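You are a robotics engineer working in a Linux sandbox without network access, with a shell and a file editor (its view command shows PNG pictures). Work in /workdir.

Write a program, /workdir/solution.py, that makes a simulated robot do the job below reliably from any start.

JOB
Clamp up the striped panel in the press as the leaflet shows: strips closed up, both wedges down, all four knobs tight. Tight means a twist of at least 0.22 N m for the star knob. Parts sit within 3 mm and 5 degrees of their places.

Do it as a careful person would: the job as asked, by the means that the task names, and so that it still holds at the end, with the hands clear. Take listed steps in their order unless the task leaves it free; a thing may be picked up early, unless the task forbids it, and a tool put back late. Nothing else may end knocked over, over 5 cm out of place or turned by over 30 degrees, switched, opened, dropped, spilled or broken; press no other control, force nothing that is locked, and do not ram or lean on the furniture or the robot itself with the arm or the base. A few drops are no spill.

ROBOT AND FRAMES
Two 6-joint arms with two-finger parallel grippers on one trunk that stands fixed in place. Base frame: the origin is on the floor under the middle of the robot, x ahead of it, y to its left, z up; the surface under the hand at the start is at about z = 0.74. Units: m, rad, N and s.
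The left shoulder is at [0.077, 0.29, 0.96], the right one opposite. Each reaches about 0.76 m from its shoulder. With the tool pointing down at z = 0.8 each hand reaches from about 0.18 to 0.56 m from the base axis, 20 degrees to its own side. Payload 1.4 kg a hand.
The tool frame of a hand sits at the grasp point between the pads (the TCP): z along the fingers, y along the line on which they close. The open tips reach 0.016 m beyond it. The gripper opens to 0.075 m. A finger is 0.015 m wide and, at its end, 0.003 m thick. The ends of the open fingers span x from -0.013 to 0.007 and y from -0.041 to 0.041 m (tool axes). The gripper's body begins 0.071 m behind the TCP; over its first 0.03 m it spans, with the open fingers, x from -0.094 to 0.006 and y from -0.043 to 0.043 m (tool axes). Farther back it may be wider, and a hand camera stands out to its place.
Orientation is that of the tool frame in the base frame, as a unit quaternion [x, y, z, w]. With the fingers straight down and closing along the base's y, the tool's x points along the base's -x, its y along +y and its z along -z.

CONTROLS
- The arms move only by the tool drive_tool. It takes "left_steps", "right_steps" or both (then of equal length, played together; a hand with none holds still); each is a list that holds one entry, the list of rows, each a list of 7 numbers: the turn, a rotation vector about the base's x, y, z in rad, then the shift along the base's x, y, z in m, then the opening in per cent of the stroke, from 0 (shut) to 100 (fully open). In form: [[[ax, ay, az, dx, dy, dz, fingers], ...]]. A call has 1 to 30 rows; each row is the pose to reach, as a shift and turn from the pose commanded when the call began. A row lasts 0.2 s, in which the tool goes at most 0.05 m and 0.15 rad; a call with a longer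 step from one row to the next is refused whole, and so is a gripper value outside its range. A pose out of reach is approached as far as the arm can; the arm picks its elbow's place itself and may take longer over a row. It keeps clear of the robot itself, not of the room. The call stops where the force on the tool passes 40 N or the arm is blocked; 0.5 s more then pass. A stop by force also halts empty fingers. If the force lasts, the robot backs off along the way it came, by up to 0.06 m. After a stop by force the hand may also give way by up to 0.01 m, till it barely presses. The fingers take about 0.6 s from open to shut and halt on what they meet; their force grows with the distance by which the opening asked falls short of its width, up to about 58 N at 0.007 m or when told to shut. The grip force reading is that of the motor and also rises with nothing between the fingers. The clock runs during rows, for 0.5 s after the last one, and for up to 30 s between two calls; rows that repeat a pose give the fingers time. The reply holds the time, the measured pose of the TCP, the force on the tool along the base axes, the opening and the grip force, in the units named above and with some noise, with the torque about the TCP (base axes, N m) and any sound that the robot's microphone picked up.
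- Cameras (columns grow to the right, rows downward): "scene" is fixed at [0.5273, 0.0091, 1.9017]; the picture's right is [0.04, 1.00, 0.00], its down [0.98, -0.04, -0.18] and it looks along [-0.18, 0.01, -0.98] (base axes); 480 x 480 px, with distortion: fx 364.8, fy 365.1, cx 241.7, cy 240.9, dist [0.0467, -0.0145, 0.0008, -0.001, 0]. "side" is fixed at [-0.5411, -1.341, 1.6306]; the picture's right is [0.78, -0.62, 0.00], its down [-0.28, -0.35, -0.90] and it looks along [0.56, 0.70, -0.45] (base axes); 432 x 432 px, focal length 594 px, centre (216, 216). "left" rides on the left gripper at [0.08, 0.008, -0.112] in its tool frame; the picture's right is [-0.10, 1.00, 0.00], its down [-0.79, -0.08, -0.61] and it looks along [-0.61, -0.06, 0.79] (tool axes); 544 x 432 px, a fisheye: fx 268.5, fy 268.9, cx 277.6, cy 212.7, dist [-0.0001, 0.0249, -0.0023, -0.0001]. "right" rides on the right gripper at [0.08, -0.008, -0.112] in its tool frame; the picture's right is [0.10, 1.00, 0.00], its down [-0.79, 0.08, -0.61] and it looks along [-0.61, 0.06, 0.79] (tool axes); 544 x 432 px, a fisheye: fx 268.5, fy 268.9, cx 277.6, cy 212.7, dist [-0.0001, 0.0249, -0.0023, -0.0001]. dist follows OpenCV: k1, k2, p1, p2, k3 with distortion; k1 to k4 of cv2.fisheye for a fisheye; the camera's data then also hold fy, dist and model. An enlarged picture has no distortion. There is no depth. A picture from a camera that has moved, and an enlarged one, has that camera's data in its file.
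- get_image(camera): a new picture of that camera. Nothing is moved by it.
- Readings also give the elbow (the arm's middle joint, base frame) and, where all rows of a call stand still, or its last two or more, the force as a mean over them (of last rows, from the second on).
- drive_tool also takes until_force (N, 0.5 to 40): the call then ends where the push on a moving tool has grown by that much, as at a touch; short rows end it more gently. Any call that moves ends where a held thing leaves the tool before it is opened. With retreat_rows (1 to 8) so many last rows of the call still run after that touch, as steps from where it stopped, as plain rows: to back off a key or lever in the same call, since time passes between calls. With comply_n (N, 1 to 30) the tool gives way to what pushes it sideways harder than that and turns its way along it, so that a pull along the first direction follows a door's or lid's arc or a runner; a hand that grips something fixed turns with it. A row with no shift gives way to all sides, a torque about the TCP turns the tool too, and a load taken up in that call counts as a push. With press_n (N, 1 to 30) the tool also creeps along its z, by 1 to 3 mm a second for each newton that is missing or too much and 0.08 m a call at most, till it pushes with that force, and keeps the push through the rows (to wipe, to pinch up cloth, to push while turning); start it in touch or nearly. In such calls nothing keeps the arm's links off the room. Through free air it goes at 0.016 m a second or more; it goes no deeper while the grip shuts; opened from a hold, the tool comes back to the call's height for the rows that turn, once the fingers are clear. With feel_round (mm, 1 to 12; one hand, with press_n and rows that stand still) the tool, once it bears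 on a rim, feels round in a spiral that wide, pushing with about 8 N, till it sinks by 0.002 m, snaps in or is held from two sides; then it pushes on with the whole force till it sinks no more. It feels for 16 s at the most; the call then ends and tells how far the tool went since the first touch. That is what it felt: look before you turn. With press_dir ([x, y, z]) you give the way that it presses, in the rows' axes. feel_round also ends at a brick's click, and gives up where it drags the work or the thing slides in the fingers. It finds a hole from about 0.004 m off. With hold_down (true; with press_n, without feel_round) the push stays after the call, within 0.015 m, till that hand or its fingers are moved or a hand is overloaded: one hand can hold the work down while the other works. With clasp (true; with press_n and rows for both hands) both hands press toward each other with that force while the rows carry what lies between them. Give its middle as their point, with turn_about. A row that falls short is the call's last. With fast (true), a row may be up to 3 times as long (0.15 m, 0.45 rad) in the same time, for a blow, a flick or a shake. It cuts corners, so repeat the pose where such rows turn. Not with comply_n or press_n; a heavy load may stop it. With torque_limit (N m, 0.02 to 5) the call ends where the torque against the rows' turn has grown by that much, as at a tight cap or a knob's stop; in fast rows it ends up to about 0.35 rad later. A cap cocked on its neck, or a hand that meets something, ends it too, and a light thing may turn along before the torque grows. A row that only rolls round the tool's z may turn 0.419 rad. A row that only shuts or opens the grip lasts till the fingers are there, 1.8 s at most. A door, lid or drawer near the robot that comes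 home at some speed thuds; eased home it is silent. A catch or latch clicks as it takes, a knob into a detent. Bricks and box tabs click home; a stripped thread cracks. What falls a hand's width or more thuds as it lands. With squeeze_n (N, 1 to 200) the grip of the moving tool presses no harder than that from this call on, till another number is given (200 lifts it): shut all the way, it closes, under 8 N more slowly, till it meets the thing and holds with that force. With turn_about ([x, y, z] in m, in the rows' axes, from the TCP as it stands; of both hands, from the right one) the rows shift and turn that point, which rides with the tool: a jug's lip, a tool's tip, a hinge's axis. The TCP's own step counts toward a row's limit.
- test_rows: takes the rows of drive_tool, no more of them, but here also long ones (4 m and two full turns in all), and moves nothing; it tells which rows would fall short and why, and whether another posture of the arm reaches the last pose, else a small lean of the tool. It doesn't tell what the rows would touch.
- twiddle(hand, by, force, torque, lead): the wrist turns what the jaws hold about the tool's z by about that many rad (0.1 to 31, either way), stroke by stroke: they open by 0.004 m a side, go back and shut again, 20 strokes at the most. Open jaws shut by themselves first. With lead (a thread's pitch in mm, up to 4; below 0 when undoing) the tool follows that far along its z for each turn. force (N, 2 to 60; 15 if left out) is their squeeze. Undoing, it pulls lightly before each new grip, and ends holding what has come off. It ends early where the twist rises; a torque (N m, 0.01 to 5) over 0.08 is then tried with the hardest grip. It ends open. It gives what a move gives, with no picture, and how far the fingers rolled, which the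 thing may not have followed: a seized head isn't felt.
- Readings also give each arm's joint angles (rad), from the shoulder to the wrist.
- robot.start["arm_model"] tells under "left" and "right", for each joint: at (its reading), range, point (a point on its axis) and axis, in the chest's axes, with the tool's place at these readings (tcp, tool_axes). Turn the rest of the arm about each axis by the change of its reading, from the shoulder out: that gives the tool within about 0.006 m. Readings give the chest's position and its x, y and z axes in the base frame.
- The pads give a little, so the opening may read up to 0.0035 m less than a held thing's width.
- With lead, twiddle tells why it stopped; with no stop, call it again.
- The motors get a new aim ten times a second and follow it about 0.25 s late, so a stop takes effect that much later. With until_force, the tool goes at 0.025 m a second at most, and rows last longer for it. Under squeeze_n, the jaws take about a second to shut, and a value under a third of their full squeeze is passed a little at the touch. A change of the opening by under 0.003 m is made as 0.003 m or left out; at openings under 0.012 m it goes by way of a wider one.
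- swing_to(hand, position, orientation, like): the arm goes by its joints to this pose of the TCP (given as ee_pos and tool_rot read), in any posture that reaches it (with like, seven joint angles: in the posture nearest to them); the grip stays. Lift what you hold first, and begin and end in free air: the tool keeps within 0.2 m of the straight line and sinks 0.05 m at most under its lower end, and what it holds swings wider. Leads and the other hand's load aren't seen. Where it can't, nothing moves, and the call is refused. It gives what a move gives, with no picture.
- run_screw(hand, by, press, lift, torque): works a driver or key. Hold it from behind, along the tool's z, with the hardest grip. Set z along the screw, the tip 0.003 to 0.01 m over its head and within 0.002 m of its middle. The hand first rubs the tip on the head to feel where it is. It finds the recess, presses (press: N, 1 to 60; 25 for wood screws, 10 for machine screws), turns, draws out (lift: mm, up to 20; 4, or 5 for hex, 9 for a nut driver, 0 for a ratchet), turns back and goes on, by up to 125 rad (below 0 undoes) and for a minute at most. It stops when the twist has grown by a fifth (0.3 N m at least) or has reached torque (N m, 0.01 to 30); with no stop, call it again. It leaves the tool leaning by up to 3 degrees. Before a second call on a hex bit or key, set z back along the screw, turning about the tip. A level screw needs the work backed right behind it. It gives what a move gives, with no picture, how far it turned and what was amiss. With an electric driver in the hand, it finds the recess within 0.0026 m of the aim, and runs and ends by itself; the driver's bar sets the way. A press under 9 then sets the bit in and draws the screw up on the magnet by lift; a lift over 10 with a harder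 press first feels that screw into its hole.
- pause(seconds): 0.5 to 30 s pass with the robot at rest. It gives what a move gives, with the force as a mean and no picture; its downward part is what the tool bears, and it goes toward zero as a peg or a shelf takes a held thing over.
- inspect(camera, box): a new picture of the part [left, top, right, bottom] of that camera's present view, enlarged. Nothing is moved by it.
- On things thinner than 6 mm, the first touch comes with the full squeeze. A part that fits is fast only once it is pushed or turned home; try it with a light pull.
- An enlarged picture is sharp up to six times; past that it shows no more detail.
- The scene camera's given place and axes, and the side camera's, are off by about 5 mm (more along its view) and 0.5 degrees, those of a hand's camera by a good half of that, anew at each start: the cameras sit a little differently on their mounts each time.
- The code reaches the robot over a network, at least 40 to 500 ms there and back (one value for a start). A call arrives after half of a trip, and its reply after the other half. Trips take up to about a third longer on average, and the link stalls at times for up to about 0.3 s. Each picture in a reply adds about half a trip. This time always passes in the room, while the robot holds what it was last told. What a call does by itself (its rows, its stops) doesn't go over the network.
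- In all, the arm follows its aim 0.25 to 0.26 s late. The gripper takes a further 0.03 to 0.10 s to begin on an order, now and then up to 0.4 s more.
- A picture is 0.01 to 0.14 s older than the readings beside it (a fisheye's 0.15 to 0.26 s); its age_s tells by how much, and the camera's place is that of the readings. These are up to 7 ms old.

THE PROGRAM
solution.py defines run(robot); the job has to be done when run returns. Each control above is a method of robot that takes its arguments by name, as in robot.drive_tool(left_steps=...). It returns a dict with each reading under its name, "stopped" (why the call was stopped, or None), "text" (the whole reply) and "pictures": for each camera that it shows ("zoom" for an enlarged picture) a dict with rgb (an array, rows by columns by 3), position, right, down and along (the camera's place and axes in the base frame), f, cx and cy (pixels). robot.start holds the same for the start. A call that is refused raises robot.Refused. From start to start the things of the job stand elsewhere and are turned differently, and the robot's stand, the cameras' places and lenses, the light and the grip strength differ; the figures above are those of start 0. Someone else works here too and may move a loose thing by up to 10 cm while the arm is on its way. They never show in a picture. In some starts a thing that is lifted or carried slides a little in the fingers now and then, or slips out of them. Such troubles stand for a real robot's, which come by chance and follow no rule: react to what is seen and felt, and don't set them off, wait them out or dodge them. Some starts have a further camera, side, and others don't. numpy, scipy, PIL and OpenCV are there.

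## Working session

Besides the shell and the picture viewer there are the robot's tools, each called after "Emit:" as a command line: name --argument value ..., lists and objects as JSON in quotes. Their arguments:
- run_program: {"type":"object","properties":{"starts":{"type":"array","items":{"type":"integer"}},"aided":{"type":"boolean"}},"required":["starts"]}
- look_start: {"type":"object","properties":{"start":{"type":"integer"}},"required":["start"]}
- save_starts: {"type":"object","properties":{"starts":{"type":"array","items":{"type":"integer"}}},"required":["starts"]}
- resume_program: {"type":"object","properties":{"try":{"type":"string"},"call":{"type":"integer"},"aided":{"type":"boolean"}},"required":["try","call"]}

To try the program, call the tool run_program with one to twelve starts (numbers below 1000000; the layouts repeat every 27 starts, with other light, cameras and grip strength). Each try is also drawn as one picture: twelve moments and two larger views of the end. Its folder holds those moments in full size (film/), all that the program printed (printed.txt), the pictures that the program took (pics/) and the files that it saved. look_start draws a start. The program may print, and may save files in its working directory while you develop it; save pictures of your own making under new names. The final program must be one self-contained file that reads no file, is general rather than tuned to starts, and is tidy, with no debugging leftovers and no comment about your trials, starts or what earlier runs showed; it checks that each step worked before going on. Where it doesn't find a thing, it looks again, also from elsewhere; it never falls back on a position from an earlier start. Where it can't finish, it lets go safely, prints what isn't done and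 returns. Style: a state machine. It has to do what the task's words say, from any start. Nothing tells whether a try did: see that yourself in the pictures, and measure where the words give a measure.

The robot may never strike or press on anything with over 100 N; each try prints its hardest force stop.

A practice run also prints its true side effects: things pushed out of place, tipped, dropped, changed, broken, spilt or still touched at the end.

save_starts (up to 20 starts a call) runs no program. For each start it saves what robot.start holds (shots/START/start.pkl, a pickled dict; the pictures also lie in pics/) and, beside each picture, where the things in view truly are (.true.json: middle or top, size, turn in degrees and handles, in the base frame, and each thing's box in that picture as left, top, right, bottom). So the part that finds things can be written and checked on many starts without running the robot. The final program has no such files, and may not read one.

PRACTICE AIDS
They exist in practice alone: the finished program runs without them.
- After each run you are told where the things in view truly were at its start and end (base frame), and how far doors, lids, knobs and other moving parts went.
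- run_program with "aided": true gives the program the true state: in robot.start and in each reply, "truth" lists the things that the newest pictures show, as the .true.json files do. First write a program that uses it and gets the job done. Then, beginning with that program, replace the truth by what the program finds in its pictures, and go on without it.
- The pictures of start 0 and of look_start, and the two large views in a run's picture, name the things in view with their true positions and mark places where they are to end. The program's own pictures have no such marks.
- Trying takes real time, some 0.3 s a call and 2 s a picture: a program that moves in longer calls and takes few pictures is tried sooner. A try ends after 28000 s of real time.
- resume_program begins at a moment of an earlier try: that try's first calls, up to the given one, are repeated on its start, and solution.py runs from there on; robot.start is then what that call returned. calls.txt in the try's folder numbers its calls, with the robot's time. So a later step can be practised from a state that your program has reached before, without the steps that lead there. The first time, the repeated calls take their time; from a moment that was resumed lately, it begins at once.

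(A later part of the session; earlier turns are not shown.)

```bash
cd /workdir; ls runs/063_start424 | head -60; cat src/d_hand.py
```

```text
calls.txt
ck_0.pkl
ck_11.pkl
ck_126.pkl
ck_132.pkl
ck_144.pkl
ck_151.pkl
ck_153.pkl
ck_16.pkl
ck_165.pkl
ck_172.pkl
ck_174.pkl
ck_186.pkl
ck_193.pkl
ck_195.pkl
ck_207.pkl
ck_215.pkl
ck_217.pkl
ck_229.pkl
ck_237.pkl
ck_239.pkl
ck_251.pkl
ck_258.pkl
ck_260.pkl
ck_272.pkl
ck_283.pkl
ck_286.pkl
ck_29.pkl
ck_298.pkl
ck_305.pkl
ck_307.pkl
ck_319.pkl
ck_326.pkl
ck_44.pkl
ck_46.pkl
ck_57.pkl
ck_82.pkl
ck_97.pkl
film
film.png
m001.jpg
m002.jpg
m003.jpg
m004.jpg
m005.jpg
m006.jpg
m007.jpg
m008.jpg
m009.jpg
m010.jpg
m011.jpg
m012.jpg
m013.jpg
m014.jpg
m015.jpg
m016.jpg
m017.jpg
m018.jpg
m019.jpg
m020.jpg


# ---------------------------------------------------------------- one arm

STROKE = 0.075
MOUNT = {"left": Pose((0.08, 0.008, -0.1117), rot([-0.4961, -0.5473, 1.6017])),
         "right": Pose((0.08, -0.008, -0.1113), rot([-0.5330, -0.4837, 1.4156]))}
PLAY = np.array([3.2, 1.0, 0.2, 0.6, 1.4, 1.0]) * 1e-3
FRICTION = np.array([4.5, 15.5, 9.0, 9.5, 9.7, 7.7]) * 1e-3
USUAL_LEAD = np.array([-FRICTION, FRICTION]) + [0, -0.0007, -0.0023, 0.0009, 0, 0]
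STIFFNESS = np.array([80.0, 80.0, 80.0, 10.0, 10.0, 10.0])
STRETCHED = 0.75
FLEX = np.array([0, 0.83, 0.12, 6.9, 7.8, 0]) * 1e-3
# What the readings leave out: joint offsets, the base's and the tip's twist, a passing twist, the wrist's flex.
ERROR_MEAN = np.r_[0, 3, 3, 22, 0, 0, 6, 0, -2, 0, -15, 0, np.zeros(13)] * 1e-3
PASSING = np.r_[[0.5] * 3, [1.7] * 3] * 1e-3
ERROR_SPREAD = np.r_[np.r_[5, 7, 4, 35, 16, 30, 15, 13, 6, 7, 9, 12, 2.5, 2.5, 2.5, 6, 6, 6] * 1e-3, PASSING, 2.5e-3]

FINGER_OUTLINES = np.array([[[3.8, 0.1, 15.2], [-4.4, 0, 15.0], [-6.7, 0, 14.4], [-19.0, 0, 0.2], [-31.0, 0.7, -13.4]],
                            [[3.8, 0.1, 15.2], [6.5, 1.5, 12.4], [6.4, 2.9, 5.2], [6.7, 6.4, -15.4], [8.8, 11.2, -29.7]]]) * 1e-3
FINGER_SECTIONS = np.array([[-6, 5, 2, 16], [-13, 7, 3, 8], [-33, 7, 6.5, -15], [-80, 10, 26, -68]]) * 1e-3
TRUNK = Shape([box(-0.1, 0.165, -0.436, 0.436, 0.795, 0.857)],
              solids=[post(SHOULDER_X, s * SHOULDER_Y, 0.06, 0.857, 1.0) for s in (-1, 1)], step=0.01)
# The room that the robot itself keeps free round a hand, whatever its opening.
BULK = Shape([box(-0.095, 0.010, -0.062, 0.062, -0.085, -0.042)], step=0.01, solids=[
    np.r_[box(-0.013, 0.007, -0.047, 0.047, 0.015, 0.016), box(-0.06, 0.01, -0.062, 0.062, -0.043, -0.042)],
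    box(-0.085, -0.005, -0.045, 0.045, -0.21, -0.085), box(0.06, 0.103, -0.022, 0.022, -0.133, -0.1)])
_HANDS = {}


class Trouble(Exception):
    """A step did not go as planned."""


def hand_shape(width):
    """The gripper and its camera in the tool's frame, with the fingers' outlines as edges."""
    key = round(width, 4)
    if key not in _HANDS:
        solids = [box(-0.094, 0.010, -0.045, 0.045, -0.105, -0.066), box(-0.085, -0.005, -0.04, 0.04, -0.21, -0.105),
                  box(-0.0105, 0.0105, -0.027, 0.027, -0.023, -0.001) @ rot(0.657 * Y) + [0.08, 0, -0.1115]]
        curves = []
        for s in (-1, 1):
            sections = [[[x, s * (key / 2 + y), z] for x in (x0, x1) for y in (0, thick)] for x0, x1, thick, z in FINGER_SECTIONS]
            solids += [np.array(sections[0] + sections[1] + sections[2]), np.array(sections[2] + sections[3])]
            for outline in (FINGER_OUTLINES + [0, key / 2, 0]) * [1, s, 1]:
                curves += [line_samples(a, b, 0.001) for a, b in zip(outline, outline[1:])]
        _HANDS[key] = shape = Shape(curves=curves, solids=solids)
        shape.skin = np.r_[shape.corners, shape.P[::5]]
    return _HANDS[key]


def gravity_torque(side, q):
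    tool, points, axes = chain(side, q)
    centres = np.r_[(points[1:4] + points[2:5]) / 2, tool([[-0.044, 0, -0.09]])]
    carried = np.array([11.8, 9.8, 4.4, 9.8]) * (np.arange(6)[:, None] <= [1, 2, 3, 5])
    lever = carried @ centres - carried.sum(1)[:, None] * points
    return axes[:, 1] * lever[:, 0] - axes[:, 0] * lever[:, 1]


class Hand:
    """Moves one arm by its joints, and learns from its camera where the readings are wrong."""

    def __init__(self, robot, name):
        self.robot, self.name, self.side = robot, name, SIDE[name]
        self.mount, self.lens = MOUNT[name], View(robot.start["pictures"][name])
        self.rest = Pose((0.08, 0.47 * self.side, 1.0), tool_axes(1.45 * self.side))
        self.errors, self.cov = ERROR_MEAN.copy(), np.diag(ERROR_SPREAD ** 2)
        self.lead = USUAL_LEAD
        self.q = np.delete(robot.start[name + "_joint angles"], 2)
        self._read(robot.start)
        self.aim, self.looked_at = self.motors.copy(), self.q
        self.opening, self.parked = STROKE, False
        self.held = self.grasp = self.slip = None

    def _read(self, reply):
        q = np.delete(reply[self.name + "_joint angles"], 2)
        told = Pose(reply[self.name + "_ee_pos"], Rotation.from_quat(reply[self.name + "_tool_rot"]).as_matrix())
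        weight = np.r_[[5e3] * 3, [1e3] * 3]
        self.motors = q + np.linalg.lstsq(np.r_[jacobian(self.side, q) * weight[:, None], np.eye(6) * 2e3],
                                          np.r_[forward(self.side, q).twist_to(told) * weight, np.zeros(6)], rcond=None)[0]
        self.q = np.clip(self.q, self.motors - PLAY, self.motors + PLAY)
        self.width = reply[self.name + "_grip_width"]
        self.force, self.moment = np.array(reply[self.name + "_ft_force"]), np.array(reply[self.name + "_moment"])

    def _heed(self, reply):
        """Take the readings of a call; after a stop the robot aims at where the arm has got to."""
        self._read(reply)
        if reply["stopped"] or "is now the measured one" in reply["text"]:
            self.aim = self.motors.copy()
            raise Trouble(f"the {self.name} arm stopped: {reply['stopped']}")

    # ---- where the tool truly is

    def _model(self, errors):
        base = Pose().nudged(errors[6:12], shoulder(self.side))
        return base, Pose.of(errors[12:18] + errors[18:24]), FLEX + np.eye(6)[3] * errors[24]

    def tool_at(self, q, errors=None):
        errors = self.errors if errors is None else errors
        base, tip, flex = self._model(errors)
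        return base @ forward(self.side, q + errors[:6] + flex * gravity_torque(self.side, q)) @ tip

    @property
    def tool(self):
        return self.tool_at(self.q)

    def solve(self, pose, room=0.0):
        """The joint readings that bring the tool to this pose, or None."""
        base, tip, flex = self._model(self.errors)
        q = inverse(self.side, base.inv @ pose @ tip.inv)
        if q is not None:
            q = q - self.errors[:6]
            q = q - flex * gravity_torque(self.side, q)
        return q if joint_room(q) >= room else None

    def trunk_gap(self, q, held=None, grasp=None):
        """How near the hand, and what it holds, come to the robot's own trunk."""
        told = forward(self.side, q)
        bodies = [(BULK, told)] + ([(held.shape, told @ grasp)] if held else [])
        return min(gap_between(TRUNK, shape, pose, 0.02) for shape, pose in bodies)

    def picture(self, zoom=None):
        if zoom is None:
            return View(self.robot.get_image(camera=self.name)["pictures"][self.name])
        return View(self.robot.inspect(camera=self.name, box=zoom)["pictures"]["zoom"])

    def box_round(self, point, size):
        """The part of the camera's view, so many pixels wide, that shows the point."""
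        middle = np.clip(self.lens.pixels((self.tool @ self.mount).inv(point)), size / 2, self.lens.size - size / 2)
        return [int(a) for a in (*(middle - size / 2), *(middle + size / 2))]

    def camera_spread(self):
        """The camera's expected pose and the twists by which the errors may move it."""
        keep = np.exp(-np.linalg.norm(self.q - self.looked_at) / 0.4 - 0.1)
        fade = np.r_[np.ones(18), [keep] * 6, 1]
        self.errors, self.looked_at = self.errors * fade, self.q
        self.cov = self.cov * np.outer(fade, fade) + np.diag(np.r_[np.zeros(18), (1 - keep ** 2) * PASSING ** 2, 0])
        camera = self.tool @ self.mount
        return camera, np.array([camera.twist_to(self.tool_at(self.q, self.errors + 0.01 * e) @ self.mount) / 0.01
                                 for e in np.linalg.cholesky(self.cov).T]).T

    def learn(self, match):
        root, own = np.linalg.cholesky(self.cov), match.own
        n = len(root)
        self.errors = self.errors + root @ match.z[own][:n]
        self.cov = root @ (match.cov[own, own][:n, :n] + 1e-4 * np.eye(n)) @ root.T

    def find_fingers(self):
        """Measure the camera's place on its mount from the fingers' outlines."""
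        fingers = Item(hand_shape(self.width), Pose(), outline=True)
        match = Match([self.picture([180, 130, 376, 286])], MOUNT[self.name], loose(0.0025, 0.004), [fingers]).search(4, 2400)
        if fingers.agree > 0.6:
            self.mount = match.camera
        note("fingers", fingers.agree)  #D

    # ---- moving

    def settle(self):
        """Wait until the arm stands still."""
        for _ in range(5):
            before = forward(self.side, self.motors)
            self._heed(self.robot.pause(seconds=0.5))
            if np.linalg.norm(forward(self.side, self.motors).p - before.p) < 0.0006:
                return
            note("  still moving", (forward(self.side, self.motors).p - before.p) * 1e3, self.q[2])  #D

    def park(self):
        if not self.parked:
            self.anchor(self.rest)
            self.parked = True

    def anchor(self, told):
        """Swing to a pose of the readings, which also makes the commanded pose known again."""
        turn, aim = Rotation.from_matrix(told.R).as_quat(), inverse(self.side, told)
        try:
            self._heed(self.robot.swing_to(hand=self.name, position=told.p.tolist(), orientation=turn.tolist(),
                                           like=np.insert(aim, 2, 0).tolist()))
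        except self.robot.Refused as refusal:
            self.aim = self.motors.copy()
            raise Trouble(f"the {self.name} arm cannot swing: {refusal}")
        self.aim = aim

    def _drive(self, aims, **options):
        """Command these joint angles, one a row, with more rows wherever a step is too long."""
        poses = [forward(self.side, self.aim)]
        for a, b in zip([self.aim] + aims, aims):
            step = poses[-1].twist_to(forward(self.side, b))
            n = int(max(np.linalg.norm(step[:3]) / 0.043, np.linalg.norm(step[3:]) / 0.13)) + 1
            poses += [forward(self.side, a + (b - a) * (k + 1) / n) for k in range(n)]
        fingers = float(np.clip(100 * self.opening / STROKE, 0, 100))
        self.parked = False
        for first in range(0, len(poses) - 1, 30):
            rows = [np.roll(poses[first].twist_to(pose), 3).tolist() + [fingers] for pose in poses[first + 1:first + 31]]
            reply = self.robot.drive_tool(**{self.name + "_steps": [rows]}, **options)
            self._heed(reply)
            if "out of reach" in reply["text"]:
                self.anchor(poses[first:first + 31][-1])
        self.aim = aims[-1]
        if self.aim[2] < STRETCHED:
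            self.settle()

    def _give(self, q, force):
        """How far the joints' aims must lie ahead for the tool to exert this force and moment."""
        force = np.array(force, float)
        if self.held:
            tool, weight = forward(self.side, q), self.held.weight * Z
            force += np.r_[weight, np.cross(tool.R @ self.grasp(self.held.shape.middle), weight)]
        return jacobian(self.side, q).T @ force / STIFFNESS

    def can_push(self, pose, force):
        q = self.solve(pose)
        if q is None:
            return False
        aim = q + self._give(q, force)
        return joint_room(aim) > -0.02 and self.trunk_gap(aim) > 0.005

    def follow(self, path, force=np.zeros(6), ramp=None, learn=0.25, **options):
        """Run through joint angles, leading each joint by its play and friction, and end exerting the force."""
        last, motors, aims = self.q, self.motors, []
        lead = np.clip(self.aim - motors - self._give(last, np.zeros(6)), *self.lead)
        for k, q in enumerate(path):
            moves = np.abs(q - last) > 4e-4
            ahead = np.where(moves, q + PLAY * np.sign(q - last), motors)
            lead = np.clip(lead + 5 * (ahead - motors), *self.lead)
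            last, motors = np.where(moves, q, last), ahead
            aims.append(motors + lead + self._give(q, force * min((k + 1) / (ramp or len(path)), 1)))
        self._drive(aims, **options)
        note("move", self.name, len(path), "dq", (self.q - path[-1]) * 1e3, "dp", (self.tool.p - self.tool_at(path[-1]).p) * 1e3, "F", self.force, self.moment, "w", self.width)  #D
        change = -learn * np.clip(self.motors - motors, -0.01, 0.01) * (self.lead == lead)
        self.lead = np.clip(self.lead + change, USUAL_LEAD - 0.006, USUAL_LEAD + 0.006)

    def line(self, start, poses, step, turn=0.08):
        """Joint angles along straight lines through the poses, or None if any is out of reach."""
        path = []
        for a, b in zip([start] + list(poses), poses):
            twist = a.twist_to(b)
            n = int(max(np.linalg.norm(twist[:3]) / step, np.linalg.norm(twist[3:]) / turn)) + 1
            path += [self.solve(a.nudged(twist * (k + 1) / n), -0.04) for k in range(n)]
        return None if any(q is None for q in path) else path

    def move(self, *poses, step=0.008, **options):
        path = self.line(self.tool, poses, step)
        if path is None:
            raise Trouble(f"the {self.name} arm cannot reach")
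        self.follow(path, **options)

    def arrive(self, pose, last):
        """Go on to the pose, allowing for the miss at the last one; near full stretch the arm follows loosely."""
        for _ in range(2):
            miss = self.tool.p - last.p
            last = pose.shifted(-miss * np.clip(np.linalg.norm(miss) / 0.002 - 0.6, 0, 0.8))
            self.move(last if self.solve(last, -0.04) is not None else pose, step=0.004)
            if np.linalg.norm(self.tool.p - pose.p) < 0.0025:
                return

    def set_opening(self, width):
        self.opening = min(width, STROKE)
        self._drive([self.aim])
```

```bash
cd /workdir; sed -n 236,252p src/f_cell.py; cat src/e_dev.py; cat tmp/main_dev.py; cat tmp/main_exp.py
```

```text
        try:
            self.sight(thing, 0.003)
        except Trouble:
            self.things = before
        return thing in self.things

    # ---- keeping clear

    @staticmethod
    def bodies(tool, width, held, grasp):
        return [(hand_shape(round(width, 3)), tool)] + ([(held.shape, tool @ grasp)] if held else [])

    def clearance(self, tool, width, held=None, grasp=None, ignore=(), beyond=0.02):
        """The least gap from the hand, and from what it holds, to the bench and the things on it."""
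        bodies = self.bodies(tool, width, held, grasp)
        things = [thing for thing in self.lying_about() if thing is not held and thing not in ignore]
        gaps = [thing.gap(shape, pose, beyond) for shape, pose in bodies for thing in things]
class DEV:  #D
    n = 0  #D
    hook = staticmethod(lambda job, state: None)  #D
    @staticmethod  #D
    def show(m):  #D
        import dev  #D
        DEV.n += 1; note("  pic", DEV.n)  #D
        cv2.imwrite(f"m{DEV.n:03d}.jpg", dev.grid([dev.draw(m, k, 1.5) for k in range(len(m.views))], len(m.views))[..., ::-1], [1, 85])  #D
import sys; sys.path.insert(0,'/workdir/frozen'); import core; sys.path.insert(0,'/workdir')
from dev import *
def run(robot):
    f='/workdir/tmp/resume.txt'; DEV.halt=open('/workdir/tmp/halt.txt').read().split(); DEV.report=['DRIVE_WEDGES','SET_BAR','CHECK']
    with suppress(Halt):
        if os.path.exists(f):
            path,*state=open(f).read().split(); os.remove(f); job=restore(robot,path); job.troubles=[]
            job.run(State[state[0]] if state else next(iter(job.steps_left())))
        else: Job(Counted(robot)).run()
import sys; sys.path.insert(0,'/workdir/frozen'); import core; sys.path.insert(0,'/workdir')
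from dev import *
def inject(drops):
    """drops: kind -> list of heights over the bench at which the thing is let fall"""
    old=Hand._drive
    def _drive(self,aims,**o):
        t=self.held
        if t and drops.get(t.kind) and len(aims)>2 and not t.off_bench:
            z=[(self.tool_at(a)@self.grasp)(t.shape.corners)[:,2].min()-BENCH for a in aims]; k=next((k for k,h in enumerate(z) if h>drops[t.kind][0]),None)
            if k is not None:
                drops[t.kind].pop(0); old(self,aims[:k+1],**o); self.opening=self.width+.02; old(self,(aims+aims[-1:]*3)[k+1:k+4]); note('TRUTH dropped',t.kind,z[k]); self.set_opening(0)
                raise Trouble('injected')
        old(self,aims,**o)
    Hand._drive=_drive
def hide(k):
    """the k-th part is hidden from the scene camera once it is needed"""
    left=Job.steps_left; state={'on':True}; search=Job.search
    def steps_left(self):
        if state['on'] and len(self.placed)==k and self.closed>=min(k,7) and (k<9 or self.driven): self.things=[t for t in self.things if t.kind!=ORDER[k] or t in self.placed]
        return left(self)
    find=Survey.find_loose
    def find_loose(self,press,placed): return [t for t in find(self,press,placed) if not(state['on'] and len(placed)==k and t.kind==ORDER[k])]
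    def srch(self,kind,near):
        t0=time.process_time(); t=search(self,kind,near); state['on']=False; note('TRUTH found',kind,t.pose.p,t.pose.tilt,time.process_time()-t0); return t
    Job.steps_left,Survey.find_loose,Job.search=steps_left,find_loose,srch
PLANS=eval(open('/workdir/tmp/plans.txt').read())
def run(robot):
    s=start_no(); DEV.halt=[]; DEV.report=['DRIVE_WEDGES','SET_BAR','CHECK']
    if s in PLANS: inject(PLANS[s]) if isinstance(PLANS[s],dict) else hide(PLANS[s])
    Job(Counted(robot)).run()
```

View /workdir/runs/063_start424/m019.jpg

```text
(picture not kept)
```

View /workdir/runs/063_start424/m022.jpg

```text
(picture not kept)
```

```bash
cd /workdir; cat > tmp/slides.py <<'E'
import glob,re,numpy as np
for f in sorted(glob.glob('runs/0[56]*_start*/notes.txt')):
    kind=None
    for l in open(f):
        if l.startswith('FETCH'): kind=l.split(' lean ')[0][6:]; lean=float(l.split(' lean ')[1].split()[0]); n=0
        if 'grasp change' in l and kind and ('ash' in kind or 'walnut' in kind or 'bar' in kind):
            v=np.array([float(x) for x in l.split('[')[1].split(']')[0].split()]); n+=1
            if abs(v[4])>30 or np.linalg.norm(v[:3])>3.5:
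                c,s=np.cos(lean),np.sin(lean)
                print(f[5:17],kind,lean,n,'fwd %.1f down %.1f'%(-v[0]*c+v[2]*s, v[2]*c+v[0]*s),'pitch',v[4],'other',v[[1,3,5]])
E
python tmp/slides.py | head -70; grep -n "def twist_to" -A8 src/a_base.py;  grep -n "def nudged" -A8 src/a_base.py; grep -n "def tool_axes" -A6 src/*.py
```

```text
050_start223 bar right 0.3 2 fwd -0.1 down 2.1 pitch 30.34 other [ 0.08  1.92 -0.16]
050_start224 narrow walnut left 0.15 1 fwd -0.3 down 24.0 pitch -10.97 other [ 0.34 15.04 -8.37]
050_start230 narrow walnut left 0.15 2 fwd -0.9 down 3.6 pitch 62.0 other [ -0.21 -22.25   9.98]
050_start231 narrow ash left 0.15 2 fwd -3.9 down -0.2 pitch 0.42 other [-0.02  4.7  -0.99]
050_start232 wide ash left 0.93 1 fwd 2.5 down 4.2 pitch 38.89 other [-0.34  6.91  1.1 ]
050_start232 wide ash left 0.93 2 fwd -1.3 down -5.4 pitch -41.87 other [-0.06  0.59 -1.53]
050_start232 wide walnut right 0.15 1 fwd -0.7 down 1.7 pitch 46.74 other [-0.33  3.83  6.03]
050_start232 narrow walnut left 0.72 1 fwd 5.0 down 21.1 pitch -11.08 other [1.23 6.24 0.29]
050_start232 wide ash left 0.93 1 fwd 2.4 down 5.6 pitch 51.6 other [ 0.01 -0.05  2.93]
050_start236 narrow walnut left 0.3 1 fwd -1.4 down -9.2 pitch 4.13 other [  2.97 -64.9   22.09]
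052_start244 narrow walnut left 0.0 1 fwd 0.0 down 6.7 pitch 9.71 other [   0.6  -249.5    -3.44]
052_start245 narrow walnut left 0.3 1 fwd 1.7 down 6.0 pitch 6.38 other [ -2.16 216.76 -70.62]
052_start245 narrow walnut left 0.3 2 fwd -2.9 down -9.8 pitch 22.08 other [ 0.74 18.8  -0.26]
052_start245 narrow walnut left 0.15 1 fwd 0.1 down 1.6 pitch -32.06 other [ 0.19 16.79 -4.55]
052_start266 wide ash left 0.15 2 fwd -1.2 down 3.7 pitch 72.39 other [-0.04  0.35  1.33]
052_start269 narrow ash right 0.45 2 fwd -0.1 down 1.2 pitch 36.66 other [-0.47  3.6   4.47]
052_start269 bar right 0.93 2 fwd 0.1 down -12.1 pitch -57.18 other [-0.01  1.05  0.58]
054_start270 wide ash left 0.15 2 fwd -0.6 down 1.1 pitch 31.46 other [-0.04  2.23  2.99]
054_start272 narrow walnut left 0.3 1 fwd 2.6 down -1.4 pitch 10.94 other [  3.67 -45.07  10.11]
054_start286 narrow walnut left 0.93 2 fwd -0.3 down 1.2 pitch 33.1 other [-0.13  3.74 -0.06]
054_start286 narrow walnut left 0.72 1 fwd -2.1 down 20.0 pitch -8.68 other [-2.78 -8.14  2.62]
054_start286 wide ash left 0.93 1 fwd 1.5 down 8.0 pitch 63.44 other [ 0.21 -7.66 -0.75]
055_start290 wide walnut right 0.15 2 fwd -0.1 down 1.6 pitch 33.29 other [-0.52  1.87  7.03]
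055_start294 wide ash left 0.45 2 fwd -1.0 down 3.9 pitch 73.1 other [ 0.05 -1.65  0.62]
055_start294 narrow walnut left 0.3 1 fwd 6.2 down -0.4 pitch 3.39 other [  0.38 -14.17  -4.3 ]
055_start294 bar right 0.15 2 fwd -4.2 down 12.1 pitch 220.28 other [  0.52   5.42 -12.55]
055_start298 wide ash left 0.15 1 fwd 3.2 down -1.7 pitch 5.42 other [-0.21  3.12 -1.89]
055_start298 narrow walnut left 0.0 1 fwd 0.3 down 5.4 pitch 26.58 other [   0.97 -331.09   16.24]
055_start298 narrow ash right 0.15 2 fwd -1.9 down 2.0 pitch 37.75 other [-0.23  1.48  1.57]
055_start298 narrow ash left 0.15 2 fwd -1.1 down 2.7 pitch 59.51 other [ 0.21  0.96 -5.86]
055_start299 narrow walnut left 0.15 1 fwd -1.6 down -1.6 pitch -32.04 other [ -1.56 211.63 -24.94]
057_start298 narrow walnut left 0.15 2 fwd -0.6 down 0.9 pitch 30.32 other [ 0.16 -3.8  -2.77]
058_start300 wide ash left 0.15 2 fwd -0.8 down 1.4 pitch 39.13 other [ 0.17  0.88 -0.34]
058_start302 narrow ash right 0.15 2 fwd -2.1 down 5.4 pitch 87.83 other [-0.21  3.06  3.01]
058_start302 wide ash left 0.15 3 fwd -0.2 down 1.7 pitch 30.49 other [0.05 0.8  0.95]
058_start305 narrow walnut left 0.15 1 fwd 1.0 down 0.4 pitch -36.32 other [ 0.39  6.19 -2.61]
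058_start307 narrow walnut left 0.15 2 fwd -0.8 down 1.2 pitch 39.96 other [ 0.29 -5.91 -7.15]
058_start308 narrow walnut left 0.15 2 fwd -1.0 down 3.0 pitch 67.94 other [  0.55 -36.95  -1.15]
058_start308 bar right 0.15 2 fwd -0.6 down 7.7 pitch 84.27 other [-0.2  10.36  1.26]
058_start309 wide ash left 0.15 2 fwd -0.4 down 1.5 pitch 30.38 other [-0.13  0.16  2.24]
058_start309 narrow walnut left 0.15 2 fwd -0.4 down 1.1 pitch 31.63 other [ 0.36 -4.   -4.58]
058_start311 narrow ash left 0.93 1 fwd 1.7 down 8.1 pitch 68.96 other [-0.07  6.54 -0.6 ]
058_start311 narrow ash left 0.93 2 fwd -1.5 down -11.9 pitch -66.56 other [ 0.25 -7.02 -0.44]
058_start311 narrow ash left 0.93 4 fwd -0.0 down 5.1 pitch 28.33 other [0.03 0.53 2.25]
059_start312 narrow ash left 0.15 2 fwd -4.3 down -0.1 pitch 3.96 other [-0.02  1.86  0.43]
059_start313 wide ash left 0.93 2 fwd -0.7 down 1.4 pitch 39.91 other [ 0.02 -0.84  1.9 ]
059_start313 wide ash left 0.93 1 fwd 1.6 down 6.6 pitch 64.26 other [-0.16  5.27  3.95]
059_start316 wide ash left 0.93 1 fwd -0.4 down 5.0 pitch 39.35 other [ 0.05 -2.24  1.02]
059_start317 wide ash left 0.15 2 fwd -0.8 down 1.5 pitch 40.4 other [ 0.07  0.81 -0.03]
059_start325 narrow walnut left 0.15 2 fwd -1.9 down 3.8 pitch 41.25 other [ -0.48 -14.29   8.75]
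059_start325 narrow walnut left 0.0 1 fwd -0.1 down -0.2 pitch 5.39 other [ -5.35 213.02 -10.71]
059_start325 narrow walnut left 0.0 2 fwd -0.7 down -6.8 pitch -60.21 other [   5.69 -313.76   -6.99]
059_start325 narrow walnut left 0.0 4 fwd 1.2 down 1.7 pitch -33.85 other [ 0.19  3.48 -0.96]
059_start325 narrow walnut left 0.0 5 fwd 0.3 down 7.6 pitch 23.77 other [ 0.13 24.31 17.16]
061_start418 narrow walnut left 0.15 2 fwd -2.4 down 4.5 pitch 80.56 other [  0.05 -14.75   3.86]
061_start421 narrow ash left 0.93 1 fwd 0.4 down 7.6 pitch 59.66 other [-0.19  5.16 -4.61]
061_start421 wide ash left 0.93 1 fwd 0.4 down 4.6 pitch 33.58 other [-0.11  3.82  2.02]
061_start421 wide ash left 0.93 1 fwd 0.8 down 4.1 pitch 40.75 other [-0.11  3.99  1.8 ]
061_start421 wide ash left 0.93 2 fwd -1.6 down -0.7 pitch 44.53 other [ 0.11 -1.92 -2.55]
061_start422 wide ash left 0.15 2 fwd -0.7 down 1.1 pitch 31.85 other [ 0.15 -1.2  -3.32]
061_start422 bar right 0.15 2 fwd -0.4 down 1.7 pitch 33.13 other [-0.03  2.69  1.77]
063_start424 narrow walnut left 0.93 2 fwd -0.4 down -4.9 pitch -14.09 other [-0.1   5.59 -5.15]
063_start429 bar right 0.45 2 fwd -0.2 down 2.3 pitch 49.56 other [ 0.07 -0.26 -0.38]
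063_start431 bar right 0.93 1 fwd 1.4 down 5.7 pitch 45.53 other [ 0.17  0.81 -5.09]
063_start432 wide walnut right 0.15 2 fwd -0.3 down 1.1 pitch 35.44 other [-0.22  0.21  3.33]
063_start433 narrow ash left 0.15 2 fwd -6.4 down -0.3 pitch 1.59 other [0.03 0.04 0.23]
063_start433 narrow walnut left 0.0 1 fwd -0.3 down 5.4 pitch 0.41 other [   2.27 -399.01  -11.  ]
063_start434 narrow walnut left 0.3 1 fwd 1.6 down 7.1 pitch 4.17 other [ -2.6  232.86 -73.49]
063_start434 narrow walnut left 0.3 2 fwd -1.4 down -6.4 pitch -2.3 other [-0.14 21.85 -8.55]
063_start434 bar right 0.15 2 fwd -0.6 down 2.0 pitch 47.74 other [ 0.01 -0.06  0.03]
81:    def twist_to(self, other):
82-        return np.r_[other.p - self.p, rotvec(other.R @ self.R.T)]
83-
84-
85-def tool_axes(heading, lean=0.0):
86-    """Jaws level and across the heading; the fingers lean from straight down toward the heading."""
87-    return rot(Z * heading) @ rot(-Y * lean) @ np.diag([-1.0, 1.0, -1.0])
88-
89-
71:    def nudged(self, twist, pivot=None):
72-        """Shift by twist[:3] and turn by twist[3:] about the pivot, in the outer frame's axes."""
73-        pivot = self.p if pivot is None else pivot
74-        M = rot(twist[3:])
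75-        return Pose(pivot + M @ (self.p - pivot) + twist[:3], M @ self.R)
76-
77-    @staticmethod
78-    def of(twist):
79-        return Pose(twist[:3], rot(twist[3:]))
src/a_base.py:85:def tool_axes(heading, lean=0.0):
src/a_base.py-86-    """Jaws level and across the heading; the fingers lean from straight down toward the heading."""
src/a_base.py-87-    return rot(Z * heading) @ rot(-Y * lean) @ np.diag([-1.0, 1.0, -1.0])
src/a_base.py-88-
src/a_base.py-89-
src/a_base.py-90-# ---------------------------------------------------------------- shapes
src/a_base.py-91-
```

```bash
cd /workdir; grep -v "guess\|^move\|still\|^CALL" runs/063_start426/notes.txt | cut -c1-210 | grep -B26 -m1 "TROUBLE no way"
```

```text
FETCH wedge right lean 0.45  cost 4.0817 0 [ 0.66 -0.31  0.74] 0.0 direct
look right agree 0.8803 cam [-0.53 -0.21 -0.39  0.13  0.45 -0.05] [('wedge', 117, 0.88, 0.8)]
  pic 71
pick wedge seen off [ 8.62  0.03  0.    0.    0.   21.51] 0.84
FETCH wedge right lean 0.6  cost 0.39 0 [ 0.67 -0.31  0.74] 0.0 (array([ 0.62, -0.3 ,  0.74]), 0.0)
ANCHOR
look right agree 0.9744 cam [ 0.59  0.2  -0.11  0.08 -0.4   0.04] [('wedge', 117, 0.97, 0.92)]
  pic 72
pick wedge seen off [ -8.35  -0.17   0.     0.     0.   -25.03] 0.95
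FETCH wedge right lean 0.45  cost 4.2709 0 [ 0.66 -0.31  0.74] 0.0 direct
look right agree 0.9829 cam [-0.49 -0.22 -0.11  0.22  0.33 -0.04] [('wedge', 117, 0.98, 0.97)]
  pic 73
pick wedge seen off [ 7.79  0.59  0.    0.    0.   30.22] 0.98
FETCH wedge right lean 0.6  cost 0.3753 0 [ 0.67 -0.31  0.74] 0.0 (array([ 0.62, -0.3 ,  0.74]), 0.0)
look right agree 0.8889 cam [ 0.55  0.18 -0.14  0.01 -0.5   0.04] [('wedge', 117, 0.89, 0.82)]
  pic 74
pick wedge seen off [ -8.07  -0.22   0.     0.     0.   -34.12] 0.85
FETCH wedge right lean 0.45  cost 4.1443 0 [ 0.66 -0.31  0.74] 0.0 direct
look right agree 0.906 cam [-0.43 -0.16 -0.02  0.35  0.28 -0.02] [('wedge', 117, 0.91, 0.79)]
  pic 75
pick wedge seen off [ 7.44  0.03  0.    0.    0.   32.77] 0.85
FETCH wedge right lean 0.6  cost 0.3608 0 [ 0.66 -0.31  0.74] 0.0 (array([ 0.62, -0.3 ,  0.74]), 0.0)
ANCHOR
look right agree 0.9483 cam [ 0.45  0.14  0.06  0.11 -0.36  0.04] [('wedge', 116, 0.95, 0.82)]
  pic 76
pick wedge seen off [ -6.99  -0.45   0.     0.     0.   -14.35] 0.89
TROUBLE no way to bring a wedge to its place
```

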